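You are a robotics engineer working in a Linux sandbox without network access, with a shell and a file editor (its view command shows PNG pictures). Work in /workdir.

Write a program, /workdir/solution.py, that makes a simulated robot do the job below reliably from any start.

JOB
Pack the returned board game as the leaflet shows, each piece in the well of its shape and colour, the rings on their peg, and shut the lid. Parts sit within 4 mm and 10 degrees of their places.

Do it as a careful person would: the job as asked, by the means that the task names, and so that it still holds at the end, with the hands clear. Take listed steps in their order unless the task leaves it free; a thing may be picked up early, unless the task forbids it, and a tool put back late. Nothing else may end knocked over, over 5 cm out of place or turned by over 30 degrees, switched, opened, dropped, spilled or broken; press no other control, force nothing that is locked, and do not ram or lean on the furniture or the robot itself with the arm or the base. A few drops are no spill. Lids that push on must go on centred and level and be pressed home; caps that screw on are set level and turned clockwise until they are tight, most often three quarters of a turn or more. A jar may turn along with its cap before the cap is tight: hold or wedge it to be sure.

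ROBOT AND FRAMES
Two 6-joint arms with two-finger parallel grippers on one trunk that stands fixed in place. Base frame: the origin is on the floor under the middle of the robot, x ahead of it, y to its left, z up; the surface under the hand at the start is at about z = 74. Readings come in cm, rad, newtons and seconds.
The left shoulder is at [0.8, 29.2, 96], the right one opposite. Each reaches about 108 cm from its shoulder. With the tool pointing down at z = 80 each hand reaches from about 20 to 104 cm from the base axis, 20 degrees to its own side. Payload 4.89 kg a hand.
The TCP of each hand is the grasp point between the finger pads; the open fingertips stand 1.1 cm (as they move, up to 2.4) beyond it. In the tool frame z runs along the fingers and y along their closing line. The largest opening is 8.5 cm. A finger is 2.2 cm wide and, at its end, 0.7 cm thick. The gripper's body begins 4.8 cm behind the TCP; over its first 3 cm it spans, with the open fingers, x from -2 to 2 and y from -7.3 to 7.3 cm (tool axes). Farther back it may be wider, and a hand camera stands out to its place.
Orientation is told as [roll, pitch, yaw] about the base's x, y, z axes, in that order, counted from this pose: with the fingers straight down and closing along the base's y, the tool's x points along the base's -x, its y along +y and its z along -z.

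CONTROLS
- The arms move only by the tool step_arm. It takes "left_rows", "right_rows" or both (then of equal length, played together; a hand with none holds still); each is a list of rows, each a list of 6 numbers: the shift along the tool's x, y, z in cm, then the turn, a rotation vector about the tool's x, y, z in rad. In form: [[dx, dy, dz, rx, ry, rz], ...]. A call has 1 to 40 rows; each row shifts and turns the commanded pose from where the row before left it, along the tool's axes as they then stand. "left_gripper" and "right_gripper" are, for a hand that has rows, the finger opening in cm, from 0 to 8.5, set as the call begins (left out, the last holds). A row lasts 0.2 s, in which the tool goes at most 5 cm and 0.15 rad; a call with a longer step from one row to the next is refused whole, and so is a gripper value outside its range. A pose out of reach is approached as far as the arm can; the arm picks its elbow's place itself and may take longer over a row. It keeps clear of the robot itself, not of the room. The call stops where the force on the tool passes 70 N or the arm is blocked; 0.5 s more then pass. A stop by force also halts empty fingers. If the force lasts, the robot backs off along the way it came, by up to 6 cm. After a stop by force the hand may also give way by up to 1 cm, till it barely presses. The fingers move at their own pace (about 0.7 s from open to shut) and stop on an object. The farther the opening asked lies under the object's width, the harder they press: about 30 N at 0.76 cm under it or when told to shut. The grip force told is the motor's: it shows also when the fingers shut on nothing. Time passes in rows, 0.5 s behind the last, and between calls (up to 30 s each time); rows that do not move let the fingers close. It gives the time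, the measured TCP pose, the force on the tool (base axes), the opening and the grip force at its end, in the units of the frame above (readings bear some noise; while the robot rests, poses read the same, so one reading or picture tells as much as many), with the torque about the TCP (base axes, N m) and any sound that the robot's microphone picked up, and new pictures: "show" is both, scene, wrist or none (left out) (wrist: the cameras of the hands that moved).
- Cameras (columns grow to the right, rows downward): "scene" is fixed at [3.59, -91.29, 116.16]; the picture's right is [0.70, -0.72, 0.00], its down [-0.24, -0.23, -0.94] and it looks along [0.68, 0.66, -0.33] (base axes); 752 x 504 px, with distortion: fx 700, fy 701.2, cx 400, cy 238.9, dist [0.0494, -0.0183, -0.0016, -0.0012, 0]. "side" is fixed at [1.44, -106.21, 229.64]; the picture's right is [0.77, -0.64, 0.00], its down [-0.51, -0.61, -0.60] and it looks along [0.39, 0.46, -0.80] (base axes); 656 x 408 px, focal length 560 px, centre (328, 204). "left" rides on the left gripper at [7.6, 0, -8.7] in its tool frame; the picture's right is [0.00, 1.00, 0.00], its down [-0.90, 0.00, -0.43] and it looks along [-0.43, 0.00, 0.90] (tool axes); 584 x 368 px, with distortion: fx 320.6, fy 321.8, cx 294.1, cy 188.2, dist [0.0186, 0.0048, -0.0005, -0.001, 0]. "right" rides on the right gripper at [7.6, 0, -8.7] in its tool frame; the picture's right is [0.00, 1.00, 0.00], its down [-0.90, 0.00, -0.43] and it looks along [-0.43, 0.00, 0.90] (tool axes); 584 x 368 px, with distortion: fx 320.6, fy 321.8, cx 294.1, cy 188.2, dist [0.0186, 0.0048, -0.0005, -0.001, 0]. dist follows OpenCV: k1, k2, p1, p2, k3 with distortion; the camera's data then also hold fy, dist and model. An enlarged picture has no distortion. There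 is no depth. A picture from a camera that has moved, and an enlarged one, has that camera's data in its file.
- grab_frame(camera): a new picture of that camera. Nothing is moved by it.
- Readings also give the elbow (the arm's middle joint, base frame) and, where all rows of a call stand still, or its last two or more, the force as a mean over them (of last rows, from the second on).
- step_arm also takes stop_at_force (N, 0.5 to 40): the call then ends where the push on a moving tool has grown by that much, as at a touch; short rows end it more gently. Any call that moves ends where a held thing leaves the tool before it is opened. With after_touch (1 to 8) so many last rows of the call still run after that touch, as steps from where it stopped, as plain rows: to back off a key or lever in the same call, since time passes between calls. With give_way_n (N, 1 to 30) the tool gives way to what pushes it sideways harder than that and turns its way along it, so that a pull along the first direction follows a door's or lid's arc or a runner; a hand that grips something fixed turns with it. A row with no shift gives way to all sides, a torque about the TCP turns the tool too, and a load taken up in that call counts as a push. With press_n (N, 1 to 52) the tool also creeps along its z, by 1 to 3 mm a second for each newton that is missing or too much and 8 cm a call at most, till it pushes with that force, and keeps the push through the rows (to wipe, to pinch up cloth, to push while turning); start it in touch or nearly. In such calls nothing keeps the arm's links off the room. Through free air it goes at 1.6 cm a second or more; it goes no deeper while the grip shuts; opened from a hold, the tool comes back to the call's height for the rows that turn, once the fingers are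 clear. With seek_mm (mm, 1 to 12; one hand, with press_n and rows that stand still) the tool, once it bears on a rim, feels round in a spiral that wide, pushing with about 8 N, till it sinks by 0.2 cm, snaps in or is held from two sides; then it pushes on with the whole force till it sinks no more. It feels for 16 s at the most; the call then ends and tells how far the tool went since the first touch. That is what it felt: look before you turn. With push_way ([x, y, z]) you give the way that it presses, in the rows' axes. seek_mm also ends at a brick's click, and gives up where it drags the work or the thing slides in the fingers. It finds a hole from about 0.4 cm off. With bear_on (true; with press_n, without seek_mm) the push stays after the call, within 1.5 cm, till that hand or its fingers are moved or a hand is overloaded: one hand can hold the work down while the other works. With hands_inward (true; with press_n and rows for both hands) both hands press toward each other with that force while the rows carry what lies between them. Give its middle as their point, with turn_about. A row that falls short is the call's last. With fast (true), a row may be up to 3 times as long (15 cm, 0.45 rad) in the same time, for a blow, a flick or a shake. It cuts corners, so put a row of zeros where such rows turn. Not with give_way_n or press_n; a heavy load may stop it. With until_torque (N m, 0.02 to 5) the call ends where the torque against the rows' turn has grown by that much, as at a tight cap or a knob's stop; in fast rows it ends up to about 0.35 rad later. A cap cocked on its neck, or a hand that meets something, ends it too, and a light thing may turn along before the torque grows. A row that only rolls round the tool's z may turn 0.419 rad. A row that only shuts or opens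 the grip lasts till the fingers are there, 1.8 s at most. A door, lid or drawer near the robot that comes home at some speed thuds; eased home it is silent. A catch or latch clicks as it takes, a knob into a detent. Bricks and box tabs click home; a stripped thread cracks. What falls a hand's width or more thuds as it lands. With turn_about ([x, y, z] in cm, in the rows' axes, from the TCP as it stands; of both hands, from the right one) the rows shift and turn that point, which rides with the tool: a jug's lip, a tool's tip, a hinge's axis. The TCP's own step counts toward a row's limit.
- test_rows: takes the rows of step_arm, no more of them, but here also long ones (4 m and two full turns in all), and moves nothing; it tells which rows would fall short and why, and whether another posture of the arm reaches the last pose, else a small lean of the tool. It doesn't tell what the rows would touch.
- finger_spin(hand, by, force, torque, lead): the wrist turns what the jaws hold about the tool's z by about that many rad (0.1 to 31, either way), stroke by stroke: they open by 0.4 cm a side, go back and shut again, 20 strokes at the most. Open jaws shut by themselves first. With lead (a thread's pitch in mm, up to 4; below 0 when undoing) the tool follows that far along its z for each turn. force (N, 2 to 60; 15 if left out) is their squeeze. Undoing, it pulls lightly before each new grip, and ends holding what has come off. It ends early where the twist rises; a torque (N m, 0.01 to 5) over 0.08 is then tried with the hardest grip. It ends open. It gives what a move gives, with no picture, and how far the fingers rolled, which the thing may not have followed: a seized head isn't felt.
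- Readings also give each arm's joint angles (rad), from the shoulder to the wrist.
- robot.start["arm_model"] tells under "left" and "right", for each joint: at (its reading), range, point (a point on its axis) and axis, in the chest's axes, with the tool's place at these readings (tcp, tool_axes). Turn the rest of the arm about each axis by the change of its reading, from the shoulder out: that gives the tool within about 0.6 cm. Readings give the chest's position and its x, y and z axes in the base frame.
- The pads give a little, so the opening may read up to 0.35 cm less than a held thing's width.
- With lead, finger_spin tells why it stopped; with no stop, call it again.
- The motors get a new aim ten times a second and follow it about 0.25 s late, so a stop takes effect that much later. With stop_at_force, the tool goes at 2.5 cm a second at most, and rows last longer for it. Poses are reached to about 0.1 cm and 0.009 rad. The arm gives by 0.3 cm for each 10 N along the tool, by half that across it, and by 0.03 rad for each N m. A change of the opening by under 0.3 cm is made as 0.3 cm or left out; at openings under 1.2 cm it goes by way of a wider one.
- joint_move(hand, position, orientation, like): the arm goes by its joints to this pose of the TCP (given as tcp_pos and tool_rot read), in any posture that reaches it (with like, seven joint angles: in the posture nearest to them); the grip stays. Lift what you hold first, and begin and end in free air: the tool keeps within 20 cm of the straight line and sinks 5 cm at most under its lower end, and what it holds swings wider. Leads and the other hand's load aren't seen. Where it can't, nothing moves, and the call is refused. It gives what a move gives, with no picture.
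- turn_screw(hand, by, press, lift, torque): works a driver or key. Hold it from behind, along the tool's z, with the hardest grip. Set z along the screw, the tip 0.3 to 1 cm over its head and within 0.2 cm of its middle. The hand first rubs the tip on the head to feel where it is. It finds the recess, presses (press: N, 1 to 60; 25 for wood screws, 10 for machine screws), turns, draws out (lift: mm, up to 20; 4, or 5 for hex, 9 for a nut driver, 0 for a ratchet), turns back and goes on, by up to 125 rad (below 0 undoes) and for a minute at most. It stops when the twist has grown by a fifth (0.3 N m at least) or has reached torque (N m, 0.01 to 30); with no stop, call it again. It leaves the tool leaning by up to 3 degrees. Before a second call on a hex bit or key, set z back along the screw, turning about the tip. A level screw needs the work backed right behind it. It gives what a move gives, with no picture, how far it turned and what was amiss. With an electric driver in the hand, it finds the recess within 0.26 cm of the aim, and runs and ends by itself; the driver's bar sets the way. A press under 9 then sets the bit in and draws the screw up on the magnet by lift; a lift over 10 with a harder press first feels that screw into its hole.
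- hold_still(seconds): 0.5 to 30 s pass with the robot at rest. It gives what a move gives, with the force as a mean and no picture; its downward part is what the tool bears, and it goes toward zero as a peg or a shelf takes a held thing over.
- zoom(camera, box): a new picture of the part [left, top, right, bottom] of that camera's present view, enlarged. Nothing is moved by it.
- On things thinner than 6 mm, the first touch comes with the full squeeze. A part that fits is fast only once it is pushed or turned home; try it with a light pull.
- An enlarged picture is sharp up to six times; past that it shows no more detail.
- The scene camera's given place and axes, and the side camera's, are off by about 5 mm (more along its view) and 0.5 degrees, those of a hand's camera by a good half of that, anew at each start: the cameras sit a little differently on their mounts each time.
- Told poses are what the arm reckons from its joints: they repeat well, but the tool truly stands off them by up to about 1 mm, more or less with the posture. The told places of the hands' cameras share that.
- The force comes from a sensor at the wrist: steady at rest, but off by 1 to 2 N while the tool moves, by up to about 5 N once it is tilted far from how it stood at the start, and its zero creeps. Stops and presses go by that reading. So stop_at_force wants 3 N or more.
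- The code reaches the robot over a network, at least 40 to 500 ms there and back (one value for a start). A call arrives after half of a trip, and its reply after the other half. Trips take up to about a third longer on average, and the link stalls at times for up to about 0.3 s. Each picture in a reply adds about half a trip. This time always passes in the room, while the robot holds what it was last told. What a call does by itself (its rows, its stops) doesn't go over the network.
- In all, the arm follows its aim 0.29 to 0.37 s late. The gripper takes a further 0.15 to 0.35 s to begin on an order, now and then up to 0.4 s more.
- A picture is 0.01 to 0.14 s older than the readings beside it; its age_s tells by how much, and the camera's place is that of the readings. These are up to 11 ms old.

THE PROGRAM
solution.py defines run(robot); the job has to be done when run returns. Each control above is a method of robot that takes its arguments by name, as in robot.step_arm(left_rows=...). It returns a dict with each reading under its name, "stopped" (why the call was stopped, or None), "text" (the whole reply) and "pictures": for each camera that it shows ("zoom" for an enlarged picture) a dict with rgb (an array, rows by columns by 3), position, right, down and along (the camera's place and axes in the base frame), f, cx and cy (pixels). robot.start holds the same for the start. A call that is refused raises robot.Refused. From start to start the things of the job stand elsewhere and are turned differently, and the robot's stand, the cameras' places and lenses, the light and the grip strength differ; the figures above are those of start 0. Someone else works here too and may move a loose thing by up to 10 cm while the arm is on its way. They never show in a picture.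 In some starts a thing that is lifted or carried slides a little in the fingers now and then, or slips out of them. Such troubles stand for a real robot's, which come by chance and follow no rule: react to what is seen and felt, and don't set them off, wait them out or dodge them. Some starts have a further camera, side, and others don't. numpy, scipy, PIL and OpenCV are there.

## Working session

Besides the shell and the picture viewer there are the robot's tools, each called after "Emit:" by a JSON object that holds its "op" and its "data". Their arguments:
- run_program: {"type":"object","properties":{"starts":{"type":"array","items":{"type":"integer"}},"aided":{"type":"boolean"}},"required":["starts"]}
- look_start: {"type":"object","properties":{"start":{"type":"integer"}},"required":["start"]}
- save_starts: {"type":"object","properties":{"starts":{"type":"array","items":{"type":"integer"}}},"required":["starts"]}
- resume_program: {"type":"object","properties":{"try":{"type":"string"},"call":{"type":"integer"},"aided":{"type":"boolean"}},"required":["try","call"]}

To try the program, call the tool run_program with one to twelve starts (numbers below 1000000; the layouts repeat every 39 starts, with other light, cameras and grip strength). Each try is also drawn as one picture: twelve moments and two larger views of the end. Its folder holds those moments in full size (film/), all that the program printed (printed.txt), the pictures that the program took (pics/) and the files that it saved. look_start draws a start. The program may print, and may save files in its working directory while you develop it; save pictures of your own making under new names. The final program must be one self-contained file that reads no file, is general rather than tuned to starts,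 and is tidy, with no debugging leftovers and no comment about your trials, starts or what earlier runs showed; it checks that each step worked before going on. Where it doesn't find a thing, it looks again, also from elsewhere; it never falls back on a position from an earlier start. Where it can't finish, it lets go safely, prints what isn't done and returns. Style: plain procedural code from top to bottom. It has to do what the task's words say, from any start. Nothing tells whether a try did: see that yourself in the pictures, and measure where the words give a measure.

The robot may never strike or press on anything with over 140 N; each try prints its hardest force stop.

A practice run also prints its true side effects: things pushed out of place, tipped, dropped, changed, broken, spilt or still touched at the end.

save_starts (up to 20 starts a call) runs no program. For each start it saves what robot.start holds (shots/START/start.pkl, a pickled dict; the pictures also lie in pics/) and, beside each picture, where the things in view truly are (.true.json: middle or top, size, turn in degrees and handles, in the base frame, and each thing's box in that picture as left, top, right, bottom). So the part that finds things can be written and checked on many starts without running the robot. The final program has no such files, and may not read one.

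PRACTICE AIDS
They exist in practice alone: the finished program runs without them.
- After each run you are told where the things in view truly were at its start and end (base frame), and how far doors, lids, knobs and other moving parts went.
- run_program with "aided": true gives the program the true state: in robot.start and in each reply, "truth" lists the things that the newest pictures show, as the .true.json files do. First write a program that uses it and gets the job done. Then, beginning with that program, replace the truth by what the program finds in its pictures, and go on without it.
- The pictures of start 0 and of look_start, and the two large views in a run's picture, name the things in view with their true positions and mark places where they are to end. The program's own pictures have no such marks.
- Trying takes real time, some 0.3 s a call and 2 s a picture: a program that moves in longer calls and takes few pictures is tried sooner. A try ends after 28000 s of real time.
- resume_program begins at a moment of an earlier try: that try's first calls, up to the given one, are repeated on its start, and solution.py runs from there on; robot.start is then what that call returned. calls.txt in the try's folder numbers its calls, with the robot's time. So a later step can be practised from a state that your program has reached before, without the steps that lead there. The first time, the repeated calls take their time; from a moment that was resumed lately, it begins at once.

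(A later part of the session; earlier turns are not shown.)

```bash
cd /workdir && cat src/p4a.py
```

```text
# ---------------------------------------------------------------- pictures

# The range of hue, and the least purity where the colour is light and where it is dark.
HUES = {"red": (-25, 12, 0.3, 0.35), "orange": (12, 37, 0.36, 0.55), "yellow": (37, 68, 0.39, 0.62),
        "green": (85, 151, 0.22, 0.25), "teal": (149, 203, 0.22, 0.25), "blue": (203, 243, 0.3, 0.3),
        "purple": (248, 310, 0.22, 0.22)}


def view_of(shot, hand):
    """A picture of a hand's camera, with the parts of the robot that may hide things in it."""
    told = pose(shot["position"])
    told[:3, :3] = Rotation.from_matrix(np.transpose([shot[axis] for axis in ("right", "down", "along")])).as_matrix()
    screens = [placed(body, tool(hand)) for body in gripper(opening_of(hand))[0]]
    return {"hand": hand, "lens": shot, "told": told, "size": np.array(shot["rgb"].shape[1::-1]),
            "rgb": cv2.GaussianBlur(shot["rgb"].astype(np.float32), (0, 0), 0.8),
            "screens": screens + arm_bodies(other(hand), tool(other(hand)), WIDEST)[1:]}


def camera(view):
    return view["told"] @ state["mount"][view["hand"]]


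def pixels(view, points):
    """Where points that are given in the camera's frame show in the picture."""
    lens = view["lens"]
    k1, k2, p1, p2, k3 = lens.get("dist", [0] * 5)
    depth = np.maximum(points[..., 2], 0.1)
    x, y = points[..., 0] / depth, points[..., 1] / depth
    r = np.minimum(x * x + y * y, 3)
    gain = 1 + k1 * r + k2 * r ** 2 + k3 * r ** 3
    return np.stack([lens["cx"] + lens["f"] * (x * gain + 2 * p1 * x * y + p2 * (r + 2 * x * x)),
                     lens["cy"] + lens.get("fy", lens["f"]) * (y * gain + 2 * p2 * x * y + p1 * (r + 2 * y * y))], -1)


def project(view, points):
    return pixels(view, apply(inv(camera(view)), points))


def ground(view, spot, level):
    """The point at this height that a pixel shows."""
    lens = view["lens"]
    ray = np.array([0.0, 0.0, 1.0])
    for _ in range(4):
        ray[:2] += (spot - pixels(view, ray)) / lens["f"]
    eye, ray = camera(view)[:3, 3], camera(view)[:3, :3] @ ray
    return eye + ray * (level - eye[2]) / min(ray[2], -0.05)


def in_sight(view, points, bodies=(), border=4):
    spots, eye = project(view, points), camera(view)[:3, 3]
    seen = ((spots > border) & (spots < view["size"] - border)).all(1)
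    seen[seen] = ~hidden(eye, points[seen], view["screens"], 0.12) & ~hidden(eye, points[seen], bodies)
    return seen


def sample(image, spots):
    spots = np.float32(spots)
    return cv2.remap(image, spots[..., 0], spots[..., 1], cv2.INTER_LINEAR, borderMode=cv2.BORDER_REPLICATE)


def table_tint(views):
    """The colour that this camera gives to a grey as light as the table, which is beige."""
    points = grid(np.arange(58, 100), np.arange(-55, 50), [TABLE])
    rgb = np.vstack([sample(view["rgb"], project(view, points[in_sight(view, points)])[None])[0] for view in views])
    return np.median(rgb[rgb[:, 1] > np.percentile(rgb[:, 1], 45)], 0) / np.float32([1, 0.975, 0.83])


def disc(size):
    return cv2.getStructuringElement(cv2.MORPH_ELLIPSE, (size, size))


def colours(view):
    """A mask of the picture for each colour."""
    if "masks" not in view:
        rgb = view["rgb"] / state["tint"][view["hand"]]
        (hue, purity, light), white = cv2.split(cv2.cvtColor(rgb, cv2.COLOR_RGB2HSV)), rgb.min(2)
        masks = {name: ((hue - low) % 360 < high - low) & (purity > np.where(light > 0.8, pale, dark)) & (light > 0.08)
                 for name, (low, high, pale, dark) in HUES.items()}
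        masks["table"] = (abs(hue - 52) < 25) & (purity > 0.1) & (purity < 0.47 - 0.13 * light) & (light > 0.12)
        masks["grey"] = (purity < 0.13) | (abs(hue - 52) < 35) & (purity < 0.3)
        masks["wood"] = rgb[..., 0] > np.maximum(1.12 * rgb[..., 1], 1.25 * rgb[..., 2] + 0.01)
        masks["lit table"] = masks["table"] & (light > 0.72)
        light = light * (cv2.blur(np.float32(masks["table"]), (61, 61)) + 0.01) / (
            cv2.blur(light * masks["table"], (61, 61)) + 0.01)
        masks["pale"] = (purity < 0.11) & (light > 0.7)
        masks["white"] = (purity < 0.13) & (light > 1.14)
        masks["black"] = (light < 0.78) & (purity < 0.25) & (0.92 * rgb[..., :2].max(2) < rgb[..., 2] + 0.005)
        masks["dark"] = masks["black"] | (light < 0.55)
        around = cv2.medianBlur(np.uint8(120 * white.clip(max=2)), 91) / 120
        masks["light"] = masks["grey"] & (white > 1.3 * around + 0.03)
        ridges = np.uint8(masks["grey"] & (cv2.morphologyEx(white, cv2.MORPH_TOPHAT, disc(7)) > 0.12))
        masks["posts"] = cv2.morphologyEx(ridges, cv2.MORPH_CLOSE, disc(15)) > 0
        view["masks"] = masks
    return view["masks"]


def edge_offsets(view, spots, normals, reach, signs):
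    """How far along the normals the nearest strong edges lie, and how strong they are.

    A sign other than zero tells on which side the edge is lighter.
    """
    steps = np.arange(-reach - 1, reach + 1.01, 0.5)
    lines = spots[:, None] + steps[:, None] * normals[:, None]
    profile = sum(sample(view["rgb"], lines + aside * normals[:, None, ::-1] * [-1, 1]) for aside in (-1.5, 0, 1.5)) / 3
    change, steps = profile[:, 2:] - profile[:, :-2], steps[2:-2]
    slope = np.where(signs[:, None] == 0, norm(change, axis=2), (change.sum(2) * signs[:, None] / 1.73).clip(0))
    before, here, after = slope[:, :-2], slope[:, 1:-1], slope[:, 2:]
    merit = np.where((here >= before) & (here > after), here * np.exp(-(steps / reach) ** 2), 0)
    best = np.arange(len(spots)), merit.argmax(1)
    shift = 0.25 * (before - after)[best] / np.minimum((before - 2 * here + after)[best], -1e-6)
    return steps[best[1]] + shift.clip(-0.5, 0.5), np.where(merit[best] > 0, here[best], 0)


def refine(views, T, marks, spread, reaches, axes=None, mount_spread=(0,) * 6):
    """Fit a body's pose to the edges in the views, and with mount_spread the camera's seat too.

    marks(view, pose) gives the visible edge points in the body's frame: point, way, sign and weight.
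    The spreads tell how far the pose may be off along and about the axes; each reach is one round of search.
    Returns the pose, the seat's change and the share of the points that lie on an edge.
    """
    axes = T if axes is None else axes
    spread = np.r_[spread, mount_spread]
    free = np.flatnonzero(spread)
    x = np.zeros(12)

    def guess(x):
        return axes @ pose(x[:3], x[3:6]) @ inv(axes) @ T, pose(x[6:9], x[9:])

    def misfit(x):
        body, seat = guess(x)
        return np.concatenate([((pixels(view, apply(inv(camera(view) @ seat) @ body, points)) - spots) * normals).sum(1)
                               for view, points, spots, normals, _ in matches])

    for reach in reaches:
        body, seat = guess(x)
        matches, count = [], 0
        for view in views:
            rows = marks(view, body)
            if len(rows) > 3:
                M = inv(camera(view) @ seat) @ body
                points = apply(M, rows[:, :3])
                spots = pixels(view, points)
                normals = unit(pixels(view, apply(M, rows[:, :3] + 0.01 * rows[:, 3:6])) - spots) @ [[0, 1], [-1, 0]]
                width = max(2, round(reach * view["lens"]["f"] / np.median(points[:, 2])))
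                offsets, strength = edge_offsets(view, spots, normals, width, rows[:, 6])
                good = strength > 3
                matches.append((view, rows[good, :3], (spots + offsets[:, None] * normals)[good], normals[good],
                                rows[good, 7] * (strength[good] / 12).clip(max=1)))
                count += rows[:, 7].sum()
        weights = np.concatenate([[]] + [match[4] for match in matches])
        if len(weights) < 8:
            return T, np.eye(4), 0.0
        errors = misfit(x)
        slopes = np.transpose([(misfit(x + 0.01 * spread * np.eye(12)[n]) - errors) / 0.01 for n in free])
        step = np.zeros(len(free))
        for scale in np.geomspace(width, max(0.6, width / 6), 6):
            weighted = slopes.T * weights / (1 + ((errors + slopes @ step) / scale) ** 2)
            step = -np.linalg.solve(weighted @ slopes + np.eye(len(free)), weighted @ errors + x[free] / spread[free])
        x[free] += step * spread[free]
    return *guess(x), np.sqrt(weights.clip(max=1))[abs(misfit(x)) < 1].sum() / count


def case_lines():
    """The case's edges: point, way, sign, how steeply the side at it must face the eye, which side that is,
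    and how many pixels a cm it takes to make them out."""
    lines = [(line_of(INNER, WALL, 1.2), 1, -99, -1, 0), (line_of(OUTER, WALL, 1.2), 0, -99, 1, 0),
             (line_of(polygon(24, 1.75) + PEG, FLOOR, 1), -1, -99, 1, 0)]
    for _, outline in WELLS:
        inner, outer = grown(outline, 0.2), grown(outline, 0.45)
        lines += [(line_of(outline, FLOOR, 0.5), -1, -0.1, -1, 0), (line_of(inner, RIM, 0.5), 1, 0.15, -1, 13),
                  (line_of(outer, RIM, 0.5), -1, 0.15, 1, 13), (line_of(outer, FLOOR, 0.5), 1, 0.15, 1, 13)]
    rows = np.vstack([np.c_[line, np.tile(more, (len(line), 1))] for line, *more in lines])
    return rows[rows[:, 1] < 11]


CASE_LINES = case_lines()


def case_marks(view, T):
    rows = CASE_LINES
    rays = apply(inv(T), camera(view)[:3, 3]) - rows[:, :3]
    facing = (np.cross(rows[:, 3:6], UP) * rays).sum(1) * rows[:, 8] / rays[:, 2]
    rows = rows[(facing > rows[:, 7]) & (view["lens"]["f"] / norm(rays, axis=1) > rows[:, 9])]
    points = apply(T, rows[:, :3] + 0.03 * UP)
    seen = in_sight(view, points, case_bodies(WALLS + [POST]) + lid_bodies(), 10)
    seen &= ~hidden(camera(view)[:3, 3], points, [body_of(piece) for piece in state["pieces"]], 0.25)
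    return np.c_[rows[:, :7], np.ones(len(rows))][seen]


def box_marks(hulls, bodies, up_to=99):
    """The marks of a few big boxes that stand among these bodies: their edges, up to this y."""
    rows, own = np.vstack([edges_of(hull, 1.2) for hull in hulls]), [solid(hull) for hull in hulls]
    rows = np.c_[rows[:, :6], np.zeros(len(rows)), np.ones(len(rows))][rows[:, 1] < up_to]

    def marks(view, T):
        seen = ~hidden(apply(inv(T), camera(view)[:3, 3]), rows[:, :3], own, -0.03)
        return rows[seen & in_sight(view, apply(T, rows[:, :3]), bodies)]

    return marks


def piece_marks(kind, bodies):
    """The marks of a kind of piece that stands among these bodies: its outline, its creases and its print."""
    form = SHAPES[kind]

    def marks(view, T):
        eye = apply(inv(T), camera(view)[:3, 3])
        points, ways, first, second = np.split(form["fine edges" if norm(eye) < 35 else "edges"], 4, 1)
        rays = unit(eye - points)
        a, b, bend = (first * rays).sum(1), (second * rays).sum(1), (first * second).sum(1)
        outline = a * b < 0
        across = unit(np.cross(ways, rays))
        across *= np.sign((across * (first + second)).sum(1))[:, None]
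        across = np.where(outline[:, None], across, unit(first + second))
        rounded = points + form["bevel"] * (across - (first + second) / (1 + bend)[:, None])
        seen = (outline | (a > 0.1) & (b > 0.1) & (bend < 0.7)) & ~hidden(eye, points, form["bodies"], -0.03)
        rows = np.c_[rounded, ways, 0 * a, np.where(outline, 1, 0.3)][seen]
        if len(form["lines"]) and unit(eye - form["middle"])[2] > 0.6:
            rows = np.vstack([rows, np.c_[form["lines"], np.tile([0, 1], (len(form["lines"]), 1))]])
        return rows[in_sight(view, apply(T, rows[:, :3]), bodies)]

    return marks


def colour_maps(views, level, names, bodies=()):
    """A grid of points at this height, half a cm apart, and for each colour the share of views that show it there."""
    xs, ys = np.meshgrid(np.arange(34, 140, 0.5), np.arange(-95, 80, 0.5))
    cells = np.stack([xs, ys, np.full(xs.shape, level)], -1)
    votes = {name: np.zeros(xs.shape, np.float32) for name in names}
    looks = np.full(xs.shape, 0.1, np.float32)
    for view in views:
        seen = in_sight(view, cells.reshape(-1, 3), bodies).reshape(xs.shape)
        spots = project(view, cells)
        looks += seen
        for name in votes:
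            votes[name] += seen * sample(np.float32(colours(view)[name]), spots)
    return cells, {name: votes[name] / looks for name in votes}


def find_top(views):
    """The space above the table's top."""
    cells, shares = colour_maps(views, TABLE, ["lit table"], lid_bodies())
    mask = cv2.morphologyEx(np.uint8(shares["lit table"] > 0.6), cv2.MORPH_OPEN, np.ones((9, 9)))
    _, labels, parts, _ = cv2.connectedComponentsWithStats(mask)
    outline = np.vstack([cells[(labels > 0) & (parts[labels, cv2.CC_STAT_AREA] > 1600), :2],
                         apply(state["case"], prism(OUTER, 0))[:, :2]])
    (front, right), (_, left) = outline.min(0), outline.max(0)
    return solid(prism(rectangle(70, left - right) + [front + 35, (left + right) / 2], 0, 200))


def find_print(views, level, patches, window, yaws, bodies=()):
    """How well, and where on the table, a flat pattern of coloured patches matches the views."""
    cells, shares = colour_maps(views, level, {name for name, _ in patches}, bodies)
    half = int(2 * norm(window, axis=1).max()) + 1

    def drawn(outlines, yaw):
        canvas = np.zeros((2 * half + 1,) * 2, np.float32)
        for outline in outlines:
            corners = 2 * outline @ pose(turn=yaw * UP)[:2, :2].T + half
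            cv2.fillConvexPoly(canvas, np.int32(16 * corners), 1, cv2.LINE_8, 4)
        return canvas

    results = []
    for yaw in yaws:
        match = 0
        for name in shares:
            inside = drawn([outline for colour, outline in patches if colour == name], yaw)
            rest = drawn([window], yaw) * (1 - inside)
            kernel = inside / inside.sum() - rest / rest.sum()
            match = match + cv2.filter2D(shares[name], -1, kernel, borderType=cv2.BORDER_CONSTANT)
        best = cells.reshape(-1, 3)[match.argmax()]
        results.append((match.max() / len(shares), pose((*best[:2], TABLE), yaw * UP)))
    return max(results, key=lambda result: result[0])


ON_TABLE = (1, 1, 0, 0, 0, 0.3)
STANDING = (0.3, 0.3, 0, 0, 0, 0.15)
IN_WELL = np.array([0.15, 0.15, 0.15, 0.06, 0.06, 0.08])


def find_case(views):
    """Find the case by its wells' colours. Tells how well they match."""
    patches = [(colour, outline) for colour, outline in WELLS if colour not in ("white", "black")]
    match, state["case"] = find_print(views, TABLE + 1, patches, INNER, np.radians(np.arange(0, 360, 4)))
    state["case"] = refine(views, state["case"], case_marks, ON_TABLE, (1.2, 0.8, 0.5, 0.3))[0]
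    return match


def measure_lid(views, angles):
    """The angle at which the lid's edges fit the views best, and the share of them that fit."""
    marks = box_marks([LID], state["scenery"], -2)
    fits = [refine(views, lid_pose(angle), marks, (0, 0, 0, 0.1, 0, 0), (1.5, 0.7, 0.4)) for angle in angles]
    T, _, support = max(fits, key=lambda fit: fit[2])
    return -turn_of(inv(lid_pose(0)) @ T)[0], support


def find_scenery(views):
    """The leaflet by its white foot, and the stack of boxes by the print on top and then by its edges."""
    yaws, bodies = np.radians(np.arange(-30, 31, 2)), lid_bodies() + case_bodies(WALLS + TRAY[:1])
    strip = [("pale", rectangle(2.5, 42) + [1.25, 0])]
    top = [("teal", rectangle(20, 6) + [0, 10.3]), ("teal", rectangle(20, 4) - [0, 11.3]),
           ("green", rectangle(18.4, 6.4) - [0, 5.8])]
    match, T = find_print(views, TABLE, strip, rectangle(6.5, 52) - [0.75, 0], yaws, bodies)
    found = [placed(LEAFLET, T)] if match > 0.35 else []
    match, T = find_print(views, TABLE + 10, top, rectangle(26, 33), yaws, bodies)
    if match > 0.35:
        marks = box_marks(stack(0), bodies + found)
        fitted, _, support = max((refine(views, T @ pose((x, 0, 0), yaw * UP), marks, ON_TABLE, (1.5, 1, 0.6, 0.4))
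                                  for x, yaw in grid((-2, 0, 2, 4), (-0.06, 0.06))), key=lambda fit: fit[2])
        print("   stack", round(support, 2), T[:2, 3], fitted[:2, 3].round(1), round(yaw_of(fitted), 2))  # DEV
        T, room = (fitted, 0.3) if support > 0.55 else (T, 2)
        found += [placed(solid(box), T) for box in stack(room)]
    return found


def calibrate(hand, views):
    """Find how this hand's camera truly sits, from its views of the case."""
    case, seat, support = refine(views, state["case"], case_marks, ON_TABLE, (0.8, 0.5, 0.3, 0.2, 0.15),
                                 mount_spread=(0.1, 0.1, 0.1, 0.002, 0.002, 0.002))
    if support > 0.4:
        state["case"], state["mount"][hand] = case, state["mount"][hand] @ seat


def rest_poses(kind, fallen):
    """The ways in which a piece can lie on a level surface, round the origin."""
    form = SHAPES[kind]
    poses = []
    for roll in (0, *form["tumbles"]) if fallen else (0,):
        T, ways = pose(turn=(np.radians(roll), 0, 0)), 1 if roll % 180 else form["ways"]
        T = shifted(T, -apply(T, form["middle"]) * [1, 1, 0] - UP * apply(T, form["whole"]["corners"])[:, 2].min())
        poses += [pose(turn=yaw * UP) @ T for yaw in np.arange(0, 2 * np.pi / ways - 0.01, np.pi / 12)]
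    return poses


def outline_of(view, corners):
    return cv2.convexHull(np.float32(project(view, corners)))


def painted(view, bodies):
    """A mask of the picture where these bodies show."""
    mask = np.zeros(view["rgb"].shape[:2], np.uint8)
    for body in bodies:
        if apply(inv(camera(view)), body["corners"])[:, 2].min() > 0.5:
            corners = np.int32(outline_of(view, body["corners"]).clip(-9999, 9999))
            cv2.fillConvexPoly(mask, corners, 1)
            cv2.polylines(mask, [corners], True, 1, 3)
    return mask > 0


def overlap(a, b):
    shared = cv2.intersectConvexConvex(a, b)[0]
    return shared / max(cv2.contourArea(a) + cv2.contourArea(b) - shared, 1)


def match_blob(view, blob, kind, fallen):
    """The pose in which this kind of piece explains a patch of colour best, and how well."""
    form = SHAPES[kind]
    moments = cv2.moments(blob)
    centre = np.array([moments["m10"], moments["m01"]]) / moments["m00"]
    trials = []
    for T, coloured in itertools.product(rest_poses(kind, fallen), form["coloured"]):
        height = apply(T, coloured).mean(0)[2]
        start = ground(view, centre, TABLE + height)
        T = shifted(T, start - UP * height)
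        own = cv2.moments(outline_of(view, apply(T, coloured)))
        if not 0.5 < moments["m00"] / max(own["m00"], 1) < 1.8:
            continue
        T = shifted(T, start - ground(view, np.array([own["m10"], own["m01"]]) / own["m00"], TABLE + height))
        trials.append((overlap(blob, outline_of(view, apply(T, coloured))), T, coloured))
    best = 0, None
    for fit, T, coloured in sorted(trials, key=lambda trial: -trial[0])[:4 if form["ways"] < 4 or fallen else 2]:
        if fit > 0.55:
            T, _, support = refine([view], T, piece_marks(kind, lid_bodies() + case_bodies(WALLS)),
                                   STANDING, (0.5, 0.3, 0.2), pose(apply(T, form["middle"])))
            fit = support * overlap(blob, outline_of(view, apply(T, coloured))) * (1 if upright(T) else 0.8)
            best = max(best, (fit, T), key=lambda pair: pair[0])
    return best


def sightings(view, colour, fallen=False):
    """The loose pieces of this colour that the view shows."""
    eye = camera(view)[:3, 3]
    alike = view["screens"][:4] + (case_bodies(WALLS) + lid_bodies() if colour in ("orange", "black") else [])
    mask = np.uint8(colours(view)[colour] & ~painted(view, alike))
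    gap = int(0.8 * view["lens"]["f"] / (eye[2] - TABLE)) | 1
    mask = cv2.morphologyEx(mask, cv2.MORPH_OPEN, np.ones((2, 2)))
    mask = cv2.morphologyEx(mask, cv2.MORPH_CLOSE, disc(gap))
    found = []
    for contour in cv2.findContours(mask, cv2.RETR_EXTERNAL, cv2.CHAIN_APPROX_SIMPLE)[0]:
        blob = np.float32(cv2.convexHull(contour))
        spot = ground(view, blob[:, 0].mean(0), TABLE + 1)
        scale = view["lens"]["f"] / norm(spot - eye)
        if (scale < 4 or not 1.5 < cv2.contourArea(blob) / scale ** 2 < 45 or over_case(spot)
                or hidden(eye, spot[None], state["scenery"])[0] or hidden(eye, spot[None], lid_bodies(), -1.5)[0]):
            continue
        around = blob[:, 0] + unit(blob[:, 0] - blob[:, 0].mean(0)) * 0.7 * scale
        if sample(np.float32(colours(view)["table"]), around[None]).mean() < 0.4:
            continue
        kinds = sorted({place["kind"] for place in PLACES if place["colour"] == colour})
        (score, T), kind = max(((match_blob(view, blob, kind, fallen), kind) for kind in kinds),
                               key=lambda pair: pair[0][0])
        if score > 0.38:
            found.append({"kind": kind, "colour": colour, "pose": T, "score": score, "place": None, "scale": scale})
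    return found
```

```bash
cd /workdir && cat src/p4b.py src/p5.py
```

```text
def covers(piece=None):
    return things(piece) + lid_bodies() + case_bodies(TRAY[1:])


def evidence(views, colour, cells):
    """For each view and cell, how much speaks for a coloured and for a bare part of an unknown piece of this colour.

    It runs from -1 to 1, and is 0 out of sight. In the dark case a die shows by its lightness, the timer by its posts.
    """
    alike = [body_of(piece) for piece in state["pieces"] if colour in ("white", "black", piece["colour"])]
    alike += state["scenery"] + case_bodies([solid(prism(grown(outline, 0.1), 0, FLOOR))
                                             for own, outline in WELLS if own == colour])
    if colour in ("red", "orange", "yellow", "black"):
        alike += case_bodies(WALLS + [POST]) + lid_bodies()
    weights = []
    for view in views:
        masks, known = colours(view), painted(view, alike)
        shown, inside = masks[colour], painted(view, case_bodies([solid(prism(INNER, FLOOR, WALL))]))
        if colour == "white":
            shown = np.where(inside, masks["light"], shown)
        if colour == "black":
            shown, known = masks["dark"] | inside & masks["grey"], known | inside
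        own = np.where(shown, np.where(known, 0.25, 1), -1)
        bare = inside * (2 * masks["posts"] - 1) if colour == "black" else np.interp(own, [-1, 0.25, 1], [0.3, 0, -1])
        both = sample(np.float32(np.dstack([own, bare])), project(view, cells).reshape(-1, 40, 2)).reshape(-1, 2)
        weights.append(both.T * in_sight(view, cells, covers()))
    return np.array(weights)


def taken_up(cells):
    """Which cells lie well inside something else, or beyond the table."""
    bodies = case_bodies(WALLS + TRAY[:1]) + lid_bodies() + [body_of(piece) for piece in state["pieces"]]
    taken = (cells[:, 2] < TABLE - 0.2) | (outside(state["top"], cells) > 2)
    for body in bodies:
        near = ((cells > body["corners"].min(0)) & (cells < body["corners"].max(0))).all(1)
        taken[near] |= outside(body, cells[near]) < -0.2
    return taken


def plausible(kind, T):
    """Whether a piece could lie in this pose: on something, and not within another thing."""
    lowered = apply(T, SHAPES[kind]["skin"][:, :3]) - 1.2 * UP
    bearers = case_bodies(WALLS + TRAY + [POST]) + [body_of(piece) for piece in state["pieces"]]
    return ((lowered[:, 2].min() < TABLE or any(outside(body, lowered).min() < 0 for body in bearers))
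            and not taken_up(apply(T, [SHAPES[kind]["middle"]]))[0])


def fit_piece(views, piece, spread, reaches=(0.4, 0.25, 0.15)):
    """The pose near the piece's own in which its edges fit the views, and the share of them that fit."""
    T, _, support = refine(views, piece["pose"], piece_marks(piece["kind"], covers(piece)),
                           spread, reaches, pose(middle_of(piece)))
    return T, support


def settled(kind, T):
    """Of the poses that look the same as T, the most upright; made exact if it stands on the table."""
    T = max((T @ turn for turn in SHAPES[kind]["turns"]), key=lambda P: 10 * P[2, 2] + P[2, 1])
    return pose((*T[:2, 3], TABLE), yaw_of(T) * UP) if T[2, 2] > 0.985 and abs(T[2, 3] - TABLE) < 0.3 else T


def pose_near(views, kind, colour, spot, guesses):
    """The pose, any way up, in which such a piece near this spot explains the views best, and how well."""
    form, dice = SHAPES[kind], state["dice"]
    size, step = np.array([48, 48, 40]), 0.2
    origin = np.r_[spot[:2] - 24 * step, TABLE - 0.6]
    cells = origin + step * grid(*map(np.arange, size))
    weights, taken = evidence(views, colour, cells), taken_up(cells)
    rays = [unit(camera(view)[:3, 3] - spot) for view in views]
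    looks = max(2.5, sum(in_sight(view, spot[None])[0] for view in views))

    def merits(middles, turns):
        R = turns.as_matrix()
        points = (form["skin"][:, :3] - form["middle"]) @ R.transpose(0, 2, 1) + middles[:, None]
        index = np.ravel_multi_index(np.moveaxis(np.int32((points - origin) / step + 0.5), -1, 0), size, "clip")
        return 4 * (sum(((ray @ R) @ form["skin"][:, 3:].T).clip(0) * weight[np.int8(form["bare"]), index]
                        for ray, weight in zip(rays, weights)) / looks - taken[index]).mean(1)

    def merit(T):
        return merits(apply(T, [form["middle"]]), Rotation.from_matrix([T[:3, :3]]))[0]

    middles, turns = spot + 0.6 * dice.normal(size=(3000, 3)), Rotation.from_quat(dice.normal(size=(3000, 4)))
    best = np.argsort(-merits(middles, turns))[:50]
    for spread in np.geomspace(0.5, 0.05, 14):
        steps = spread * dice.normal(size=(50, 20, 6)) * (np.arange(20) > 0)[:, None]
        parents, steps = np.repeat(best, 20), steps.reshape(-1, 6)
        middles, turns = middles[parents] + steps[:, :3], Rotation.from_rotvec(steps[:, 3:]) * turns[parents]
        scores = merits(middles, turns)
        best = 20 * np.arange(50) + scores.reshape(50, 20).argmax(1)
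    starts = []
    for n in best[np.argsort(-scores[best])]:
        T = pose(middles[n], turns[n].as_rotvec()) @ pose(-form["middle"])
        if len(starts) < 8 and all(min(apart(T @ turn, known)[1] for turn in form["turns"]) > 0.3 for known in starts):
            starts.append(settled(kind, T))
    below = *middles[scores.argmax(), :2], TABLE + FLOOR * over_case(spot)
    starts += sorted((shifted(T, below) for T in rest_poses(kind, True)), key=merit)[-3:]
    starts += [T for T in guesses if norm(apply(T, form["middle"]) - spot) < 2]
    fits = [fit_piece(views, {"kind": kind, "pose": T}, (0.25, 0.25, 0.25, 0.12, 0.12, 0.12)) for T in starts]
    T, score = max(((T, (merit(T) + support) / 2 - 0.4 * (not plausible(kind, T))) for T, support in fits),
                   key=lambda pair: pair[1])
    state["fits"] = sorted([(merit(T) + support, support, T) for T, support in fits], key=lambda e: -e[0])  # DEV
    return settled(kind, T), score


def sand_down(views, T):
    """The timer's pose, turned end for end if the views show the sand at its top."""
    purities = np.zeros(2)
    for view, end in itertools.product(views, (0, 1)):
        points = apply(T, prism(polygon(8, 0.4), 0.9 + 2.2 * end, 1.3 + 2.2 * end))
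        rgb = sample(view["rgb"], project(view, points)[None]) / state["tint"][view["hand"]]
        hue, purity, _ = cv2.cvtColor(rgb, cv2.COLOR_RGB2HSV)[0].T
        purities[end] += (purity * (abs(hue - 45) < 20) * (purity < 0.65) * in_sight(view, points, covers())).sum()
    print("   sand", purities.round(1))  # DEV
    return T if purities[0] >= purities[1] else T @ pose(4.4 * UP, (np.pi, 0, 0))


def locate(views, kind, colour, aim, guesses):
    """The best pose for an unknown piece within 20 cm of the aim, on the table or in the case, and how well it fits."""
    cells = np.r_[aim[:2] - 20, TABLE + 0.5] + 0.5 * grid(range(80), range(80), range(10))
    votes = evidence(views, colour, cells).sum(0)
    votes = (votes.max(0) if colour == "black" else votes[0]).clip(0) ** 2 * ~taken_up(cells)
    votes = uniform_filter(votes.reshape(80, 80, 10), 3).ravel() / (1 + norm(cells - aim, axis=1) / 20)
    spots = []
    for _ in range(3):
        spots.append(cells[votes.argmax()])
        votes[norm((cells - spots[-1])[:, :2], axis=1) < 3] = 0
    spots[1:1] = [apply(T, SHAPES[kind]["middle"]) for T in guesses if norm(T[:3, 3] - aim) < 8]
    best = None, -9
    for spot in spots:
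        if best[1] < 0.65:
            best = max(best, pose_near(views, kind, colour, spot, guesses), key=lambda pair: pair[1])
    return (sand_down(views, best[0]), best[1]) if kind == "sand timer" else best


# ---------------------------------------------------------------- planning

ROOMY, SNUG = 1.2, 0.5
SHORT = 0.35  # So much short of a slight grip may the fingertips come to rest on the wells' rims.
PAD = grid(np.linspace(-1.1, 1.1, 23), [0], np.linspace(-3.7, 0, 38))


def grasps(T, pinches, level=None):
    """The ways to take a thing in this pose: the tool's pose in the thing's frame, the width, and a cost.

    Given the level of its middle, the thing is taken to lie awkwardly, and grips round that level are tried as well.
    """
    found = []
    for (line, width, point, depth, cost), flip in itertools.product(pinches, (1, -1)):
        y = flip * T[:3, :3] @ line
        points = apply(T, [point] if upright(T) else np.unique([point, [*point[:2], level]], axis=0)[::-1])
        for pitch in np.radians(np.arange(-64, 65, 8)) if abs(y[2]) < 0.45 else ():
            R = frame(y, Rotation.from_rotvec(y * pitch).apply(unit(y * y[2] - UP)), (0, 0, 0))
            pad = apply(R, PAD)
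            low = pad[:, 2].min()
            bites = [(np.r_[pad[pad[:, 2] < low + 1.3 * depth, :2].mean(0), low + depth], 0)] if upright(T) else []
            if level:
                offsets = grid((-0.55, 0, 0.55), (0.35, 0.75)) + state["dice"].uniform(-1, 1, (6, 2)) * [0.25, 0.15]
                bites += [(apply(R, (x, 0, -z)), 2 + abs(x) - 1.5 * z) for x, z in offsets]
            found += [(inv(T) @ shifted(R, spot - bite - tip(width) * R[:3, 2]), width,
                       cost + more + n + 3 * pitch ** 2 + 8 * y[2] ** 2)
                      for n, spot in enumerate(points) for bite, more in bites]
    return found


def slight_grasps(piece):
    """Grips on any two parts of the piece that lie across from each other and well within the pads."""
    form, dice = SHAPES[piece["kind"]], state["dice"]
    points = np.vstack([form["skin"][:, :3], form["edges"][:, :3], form["whole"]["corners"]])
    tips = middle_of(piece) + dice.uniform(-1, 1, (30000, 3)) * [1.5, 1.5, 0.9]
    stances = np.c_[tips, 0.33 * dice.normal(size=(30000, 2)), dice.uniform(-np.pi, np.pi, 30000)]
    found = []
    for R, lean in zip(inv(piece["pose"]) @ tools_at(stances), norm(stances[:, 3:5], axis=1)):
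        x, y, z = ((points - R[:3, 3]) @ R[:3, :3]).T
        depth = -np.maximum(abs(x) - 1.1, z)
        deep = depth > 0.15
        if deep.sum() < 10 or np.ptp(y[depth > 0]) > np.ptp(y[deep]) + 0.03:
            continue
        ends, width = (y[deep].min(), y[deep].max()), np.ptp(y[deep])
        a, b = (np.c_[x, z, depth][deep & (abs(y - end) < 0.05)] for end in ends)
        pads = apply(R, np.vstack([PAD + [0, end, 0] for end in ends]))
        if (norm(a[:, None, :2] - b[:, :2], axis=2).min() < 0.15 * width
                and min(outside(body, pads).min() for body in form["bodies"]) > -0.03):
            lever = norm(a[:, :2].mean(0) - apply(inv(R), form["middle"])[[0, 2]])
            found.append((R @ pose((0, sum(ends) / 2, -tip(width))), width,
                          8 + lever + 3 * lean ** 2 - 6 * min(a[:, 2].max(), b[:, 2].max(), 0.6)))
    return found


def stroke_costs(hand, tools, openings, lifts, bodies):
    """The cost of coming straight down to each tool pose from the end of its lift; infinite where it can't be done."""
    costs, lifts = np.zeros(len(tools)), np.broadcast_to(lifts, (len(tools), 3))
    for opening in np.unique(openings):
        chosen = np.flatnonzero(openings == opening)
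        _, first, same = np.unique(tools[chosen].round(2) + 0.0, axis=0, return_index=True, return_inverse=True)
        poses, ways = tools[chosen[first]], lifts[chosen[first]]
        gaps = np.where(clearance(hand, poses, opening, bodies) > 0.05, 2.0, -1.0)
        for share, wanted in ((0.09, 0), (1, 0.35), (0.33, 0.1), (0.66, 0.1)):
            live = gaps > 0.1
            between = poses[live]
            between[:, :3, 3] += share * ways[live]
            gaps[live] = gaps[live].clip(max=clearance(hand, between, opening, bodies) - wanted)
        sight = unit(poses[:, :3, :3] @ [-7.6, 0, 11])
        cost = 4 * (0.6 - gaps).clip(0) + 1.2 * (3 - links(hand, poses)[1]).clip(0) + 6 * (sight[:, 2] + 0.62).clip(0)
        costs[chosen] = np.where(gaps > 0.1, cost, np.inf)[same.ravel()]
    return costs


def obstructed(piece, moves):
    """Which of these moves would bring the piece into other things."""
    moves = np.vstack([0 * UP, moves])
    points = apply(piece["pose"], SHAPES[piece["kind"]]["skin"][:, :3]) + moves[:, None]
    sunk = np.zeros(points.shape[:2], bool)
    for body in things(piece) + case_bodies(TRAY):
        near = outside(body, middle_of(piece) + moves) < 4
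        sunk[near] |= outside(body, points[near]) < -0.1
    return (sunk[1:] & ~sunk[0]).mean(1) > 0.03


def free_hands():
    return [hand for hand in HANDS if hand not in state["lid holders"]]


def picks(piece, slight=()):
    """The ways in which the free hands can take the piece up: straight up, else back along the leaning tool."""
    form, short = SHAPES[piece["kind"]], SHORT * bool(slight)
    options = [*grasps(piece["pose"], form["pinches"], None if standing(piece) else form["middle"][2]), *slight]
    found = []
    for hand in free_hands() if options else ():
        tools = piece["pose"] @ np.array([grasp for grasp, _, _ in options])
        widths = np.array([width for _, width, _ in options]).round(1)
        rise, shuts = CARRY - foot(piece, piece["pose"]), np.zeros(len(tools), bool)
        bodies, others = obstacles(hand, None, short), obstacles(hand, piece, short)
        for width in np.unique(widths):
            shuts[widths == width] = clearance(hand, tools[widths == width], width, others) > 0.05
        costs, lifts, openings = np.full(len(tools), np.inf), np.zeros((len(tools), 3)), widths.copy()
        backs, same = np.unique((UP - tools[:, :3, 2] * [1.5, 1.5, 0]).round(1), axis=0, return_inverse=True)
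        scrapes = np.any([obstructed(piece, height * backs) for height in (0.5, 1.2, 2.2)], 0)[same.ravel()]
        backs = backs[same.ravel()]
        for room, slant in itertools.product((ROOMY, SNUG), (False, True)):
            left = shuts & (costs == np.inf) & ~(slant & scrapes)
            lifts[left], openings[left] = rise * (backs[left] if slant else UP), widths[left] + room
            costs[left] = slant + 3 * (ROOMY - room) + stroke_costs(
                hand, tools[left], openings[left].round(1), lifts[left], bodies)
        costs += 0.008 * span(stances_of(hand, tool(hand)[None]), stances_of(hand, tools))
        costs += 0.7 * state["tries"] * state["dice"].random(len(costs))
        for cost, lift, opening, (grasp, width, own) in zip(costs, lifts, openings.round(1), options):
            if cost < np.inf:
                found.append({"hand": hand, "grasp": grasp, "width": width, "opening": opening, "lift": lift,
                              "short": short, "cost": cost + own})
    return found


def raised(piece, T):
    return shifted(T, UP * (CARRY - foot(piece, T)))


def transfer(piece, options, goals):
    """The best of the picks with which the piece can be carried to one of the goal poses; None if none can."""
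    plans = []
    for hand in HANDS:
        pairs = [{**option, "goal": goal} for option in options if option["hand"] == hand for goal in goals
                 if goal[2] @ option["grasp"][:, 2] < -0.35]
        if pairs:
            pairs = pairs if len(pairs) < 12000 else state["dice"].permutation(pairs)[:12000]
            starts = np.array([piece["pose"] @ pair["grasp"] for pair in pairs])
            ends = np.array([pair["goal"] @ pair["grasp"] for pair in pairs])
            openings = np.array([pair["width"] + SNUG for pair in pairs]).round(1)
            costs = stroke_costs(hand, ends, openings, UP * (CARRY - foot(piece, goals[0])), obstacles(hand, piece))
            costs += 0.015 * span(stances_of(hand, starts), stances_of(hand, ends))
            plans += [{**pair, "cost": pair["cost"] + cost} for cost, pair in zip(costs, pairs) if cost < np.inf]
    plans.sort(key=lambda plan: plan["cost"])
    for plan in plans[:1] + plans[4:20:10]:
        hand, grasp = plan["hand"], plan["grasp"]
        start, end = shifted(piece["pose"], plan["lift"]) @ grasp, raised(piece, plan["goal"]) @ grasp
        load = apply(inv(grasp), SHAPES[piece["kind"]]["whole"]["corners"])
        plan["way"] = route(hand, start, end, round(plan["width"], 1), obstacles(hand, piece), load)
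        if plan["way"]:
            return plan
    return None


def free_spots(piece):
    """Places on the table with room round them, the handiest first."""
    spots = state["cells"][~state["unseen"] & (outside(state["top"], state["cells"]) < -5)] - UP
    shadows = [solid(prism(body["corners"][:, :2], TABLE - 9, TABLE + 9))
               for body in things(piece) + case_bodies(TRAY[:1]) + [placed(LID_BODIES[0], lid_pose(state["open"]))]]
    room = np.min([outside(body, spots) for body in shadows], 0)
    reach = np.max([norm(spots[:, :2] - [6, 42 * side(hand)], axis=1) for hand in HANDS], 0)
    costs = (4 * (7 - room).clip(0) + 0.2 * norm(spots - piece["pose"][:3, 3], axis=1) + 0.6 * (reach - 82).clip(0)
             + (outside(state["top"], spots) + 14).clip(0))
    chosen = []
    for spot in spots[np.argsort(costs)][room[np.argsort(costs)] > 4]:
        if all(norm(spot - taken) > 7 for taken in chosen):
            chosen.append(spot)
    return chosen[:14]


def supposing(changes, question):
    """The answer to a question about a scene that is changed so."""
    real = dict(state)
    state.update(changes)
    answer = question()
    state.update(real)
    return answer


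def relay(piece, options, place):
    """A transfer to a free spot on the table, from where the piece can be taken on to the place, if one is given.

    It is set upright if that can be done. Else it is laid on its side, or just brought out of the case.
    """
    spots, yaws = free_spots(piece) if options else [], [pose(turn=yaw * UP) for yaw in np.arange(12) * np.pi / 6]
    for spot in spots:
        plan = transfer(piece, options, [shifted(T, spot) for T in yaws])
        if plan:
            moved = {**piece, "pose": plan["goal"]}
            pieces = [moved if known is piece else known for known in state["pieces"]]
            if not place or supposing({"pieces": pieces, "lid": state["open"], "lid holders": {}},
                                      lambda: transfer(moved, picks(moved), seats(place))):
                return plan
    form = SHAPES[piece["kind"]]
    lying = [T @ turn for T in rest_poses(piece["kind"], True)[::2] if abs(T[2, 2]) < 0.5 for turn in form["turns"][:6]]
    centred = shifted(piece["pose"], -middle_of(piece) * [1, 1, 0] - UP * foot(piece, piece["pose"]))
    as_it_is = [T @ centred for T in yaws]
    for goals in [lying] * (not upright(piece["pose"])) + [as_it_is] * int(over_case(middle_of(piece))):
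        for spot in spots[:4]:
            plan = transfer(piece, options, [shifted(T, spot) for T in goals])
            if plan:
                return plan
    return None
```

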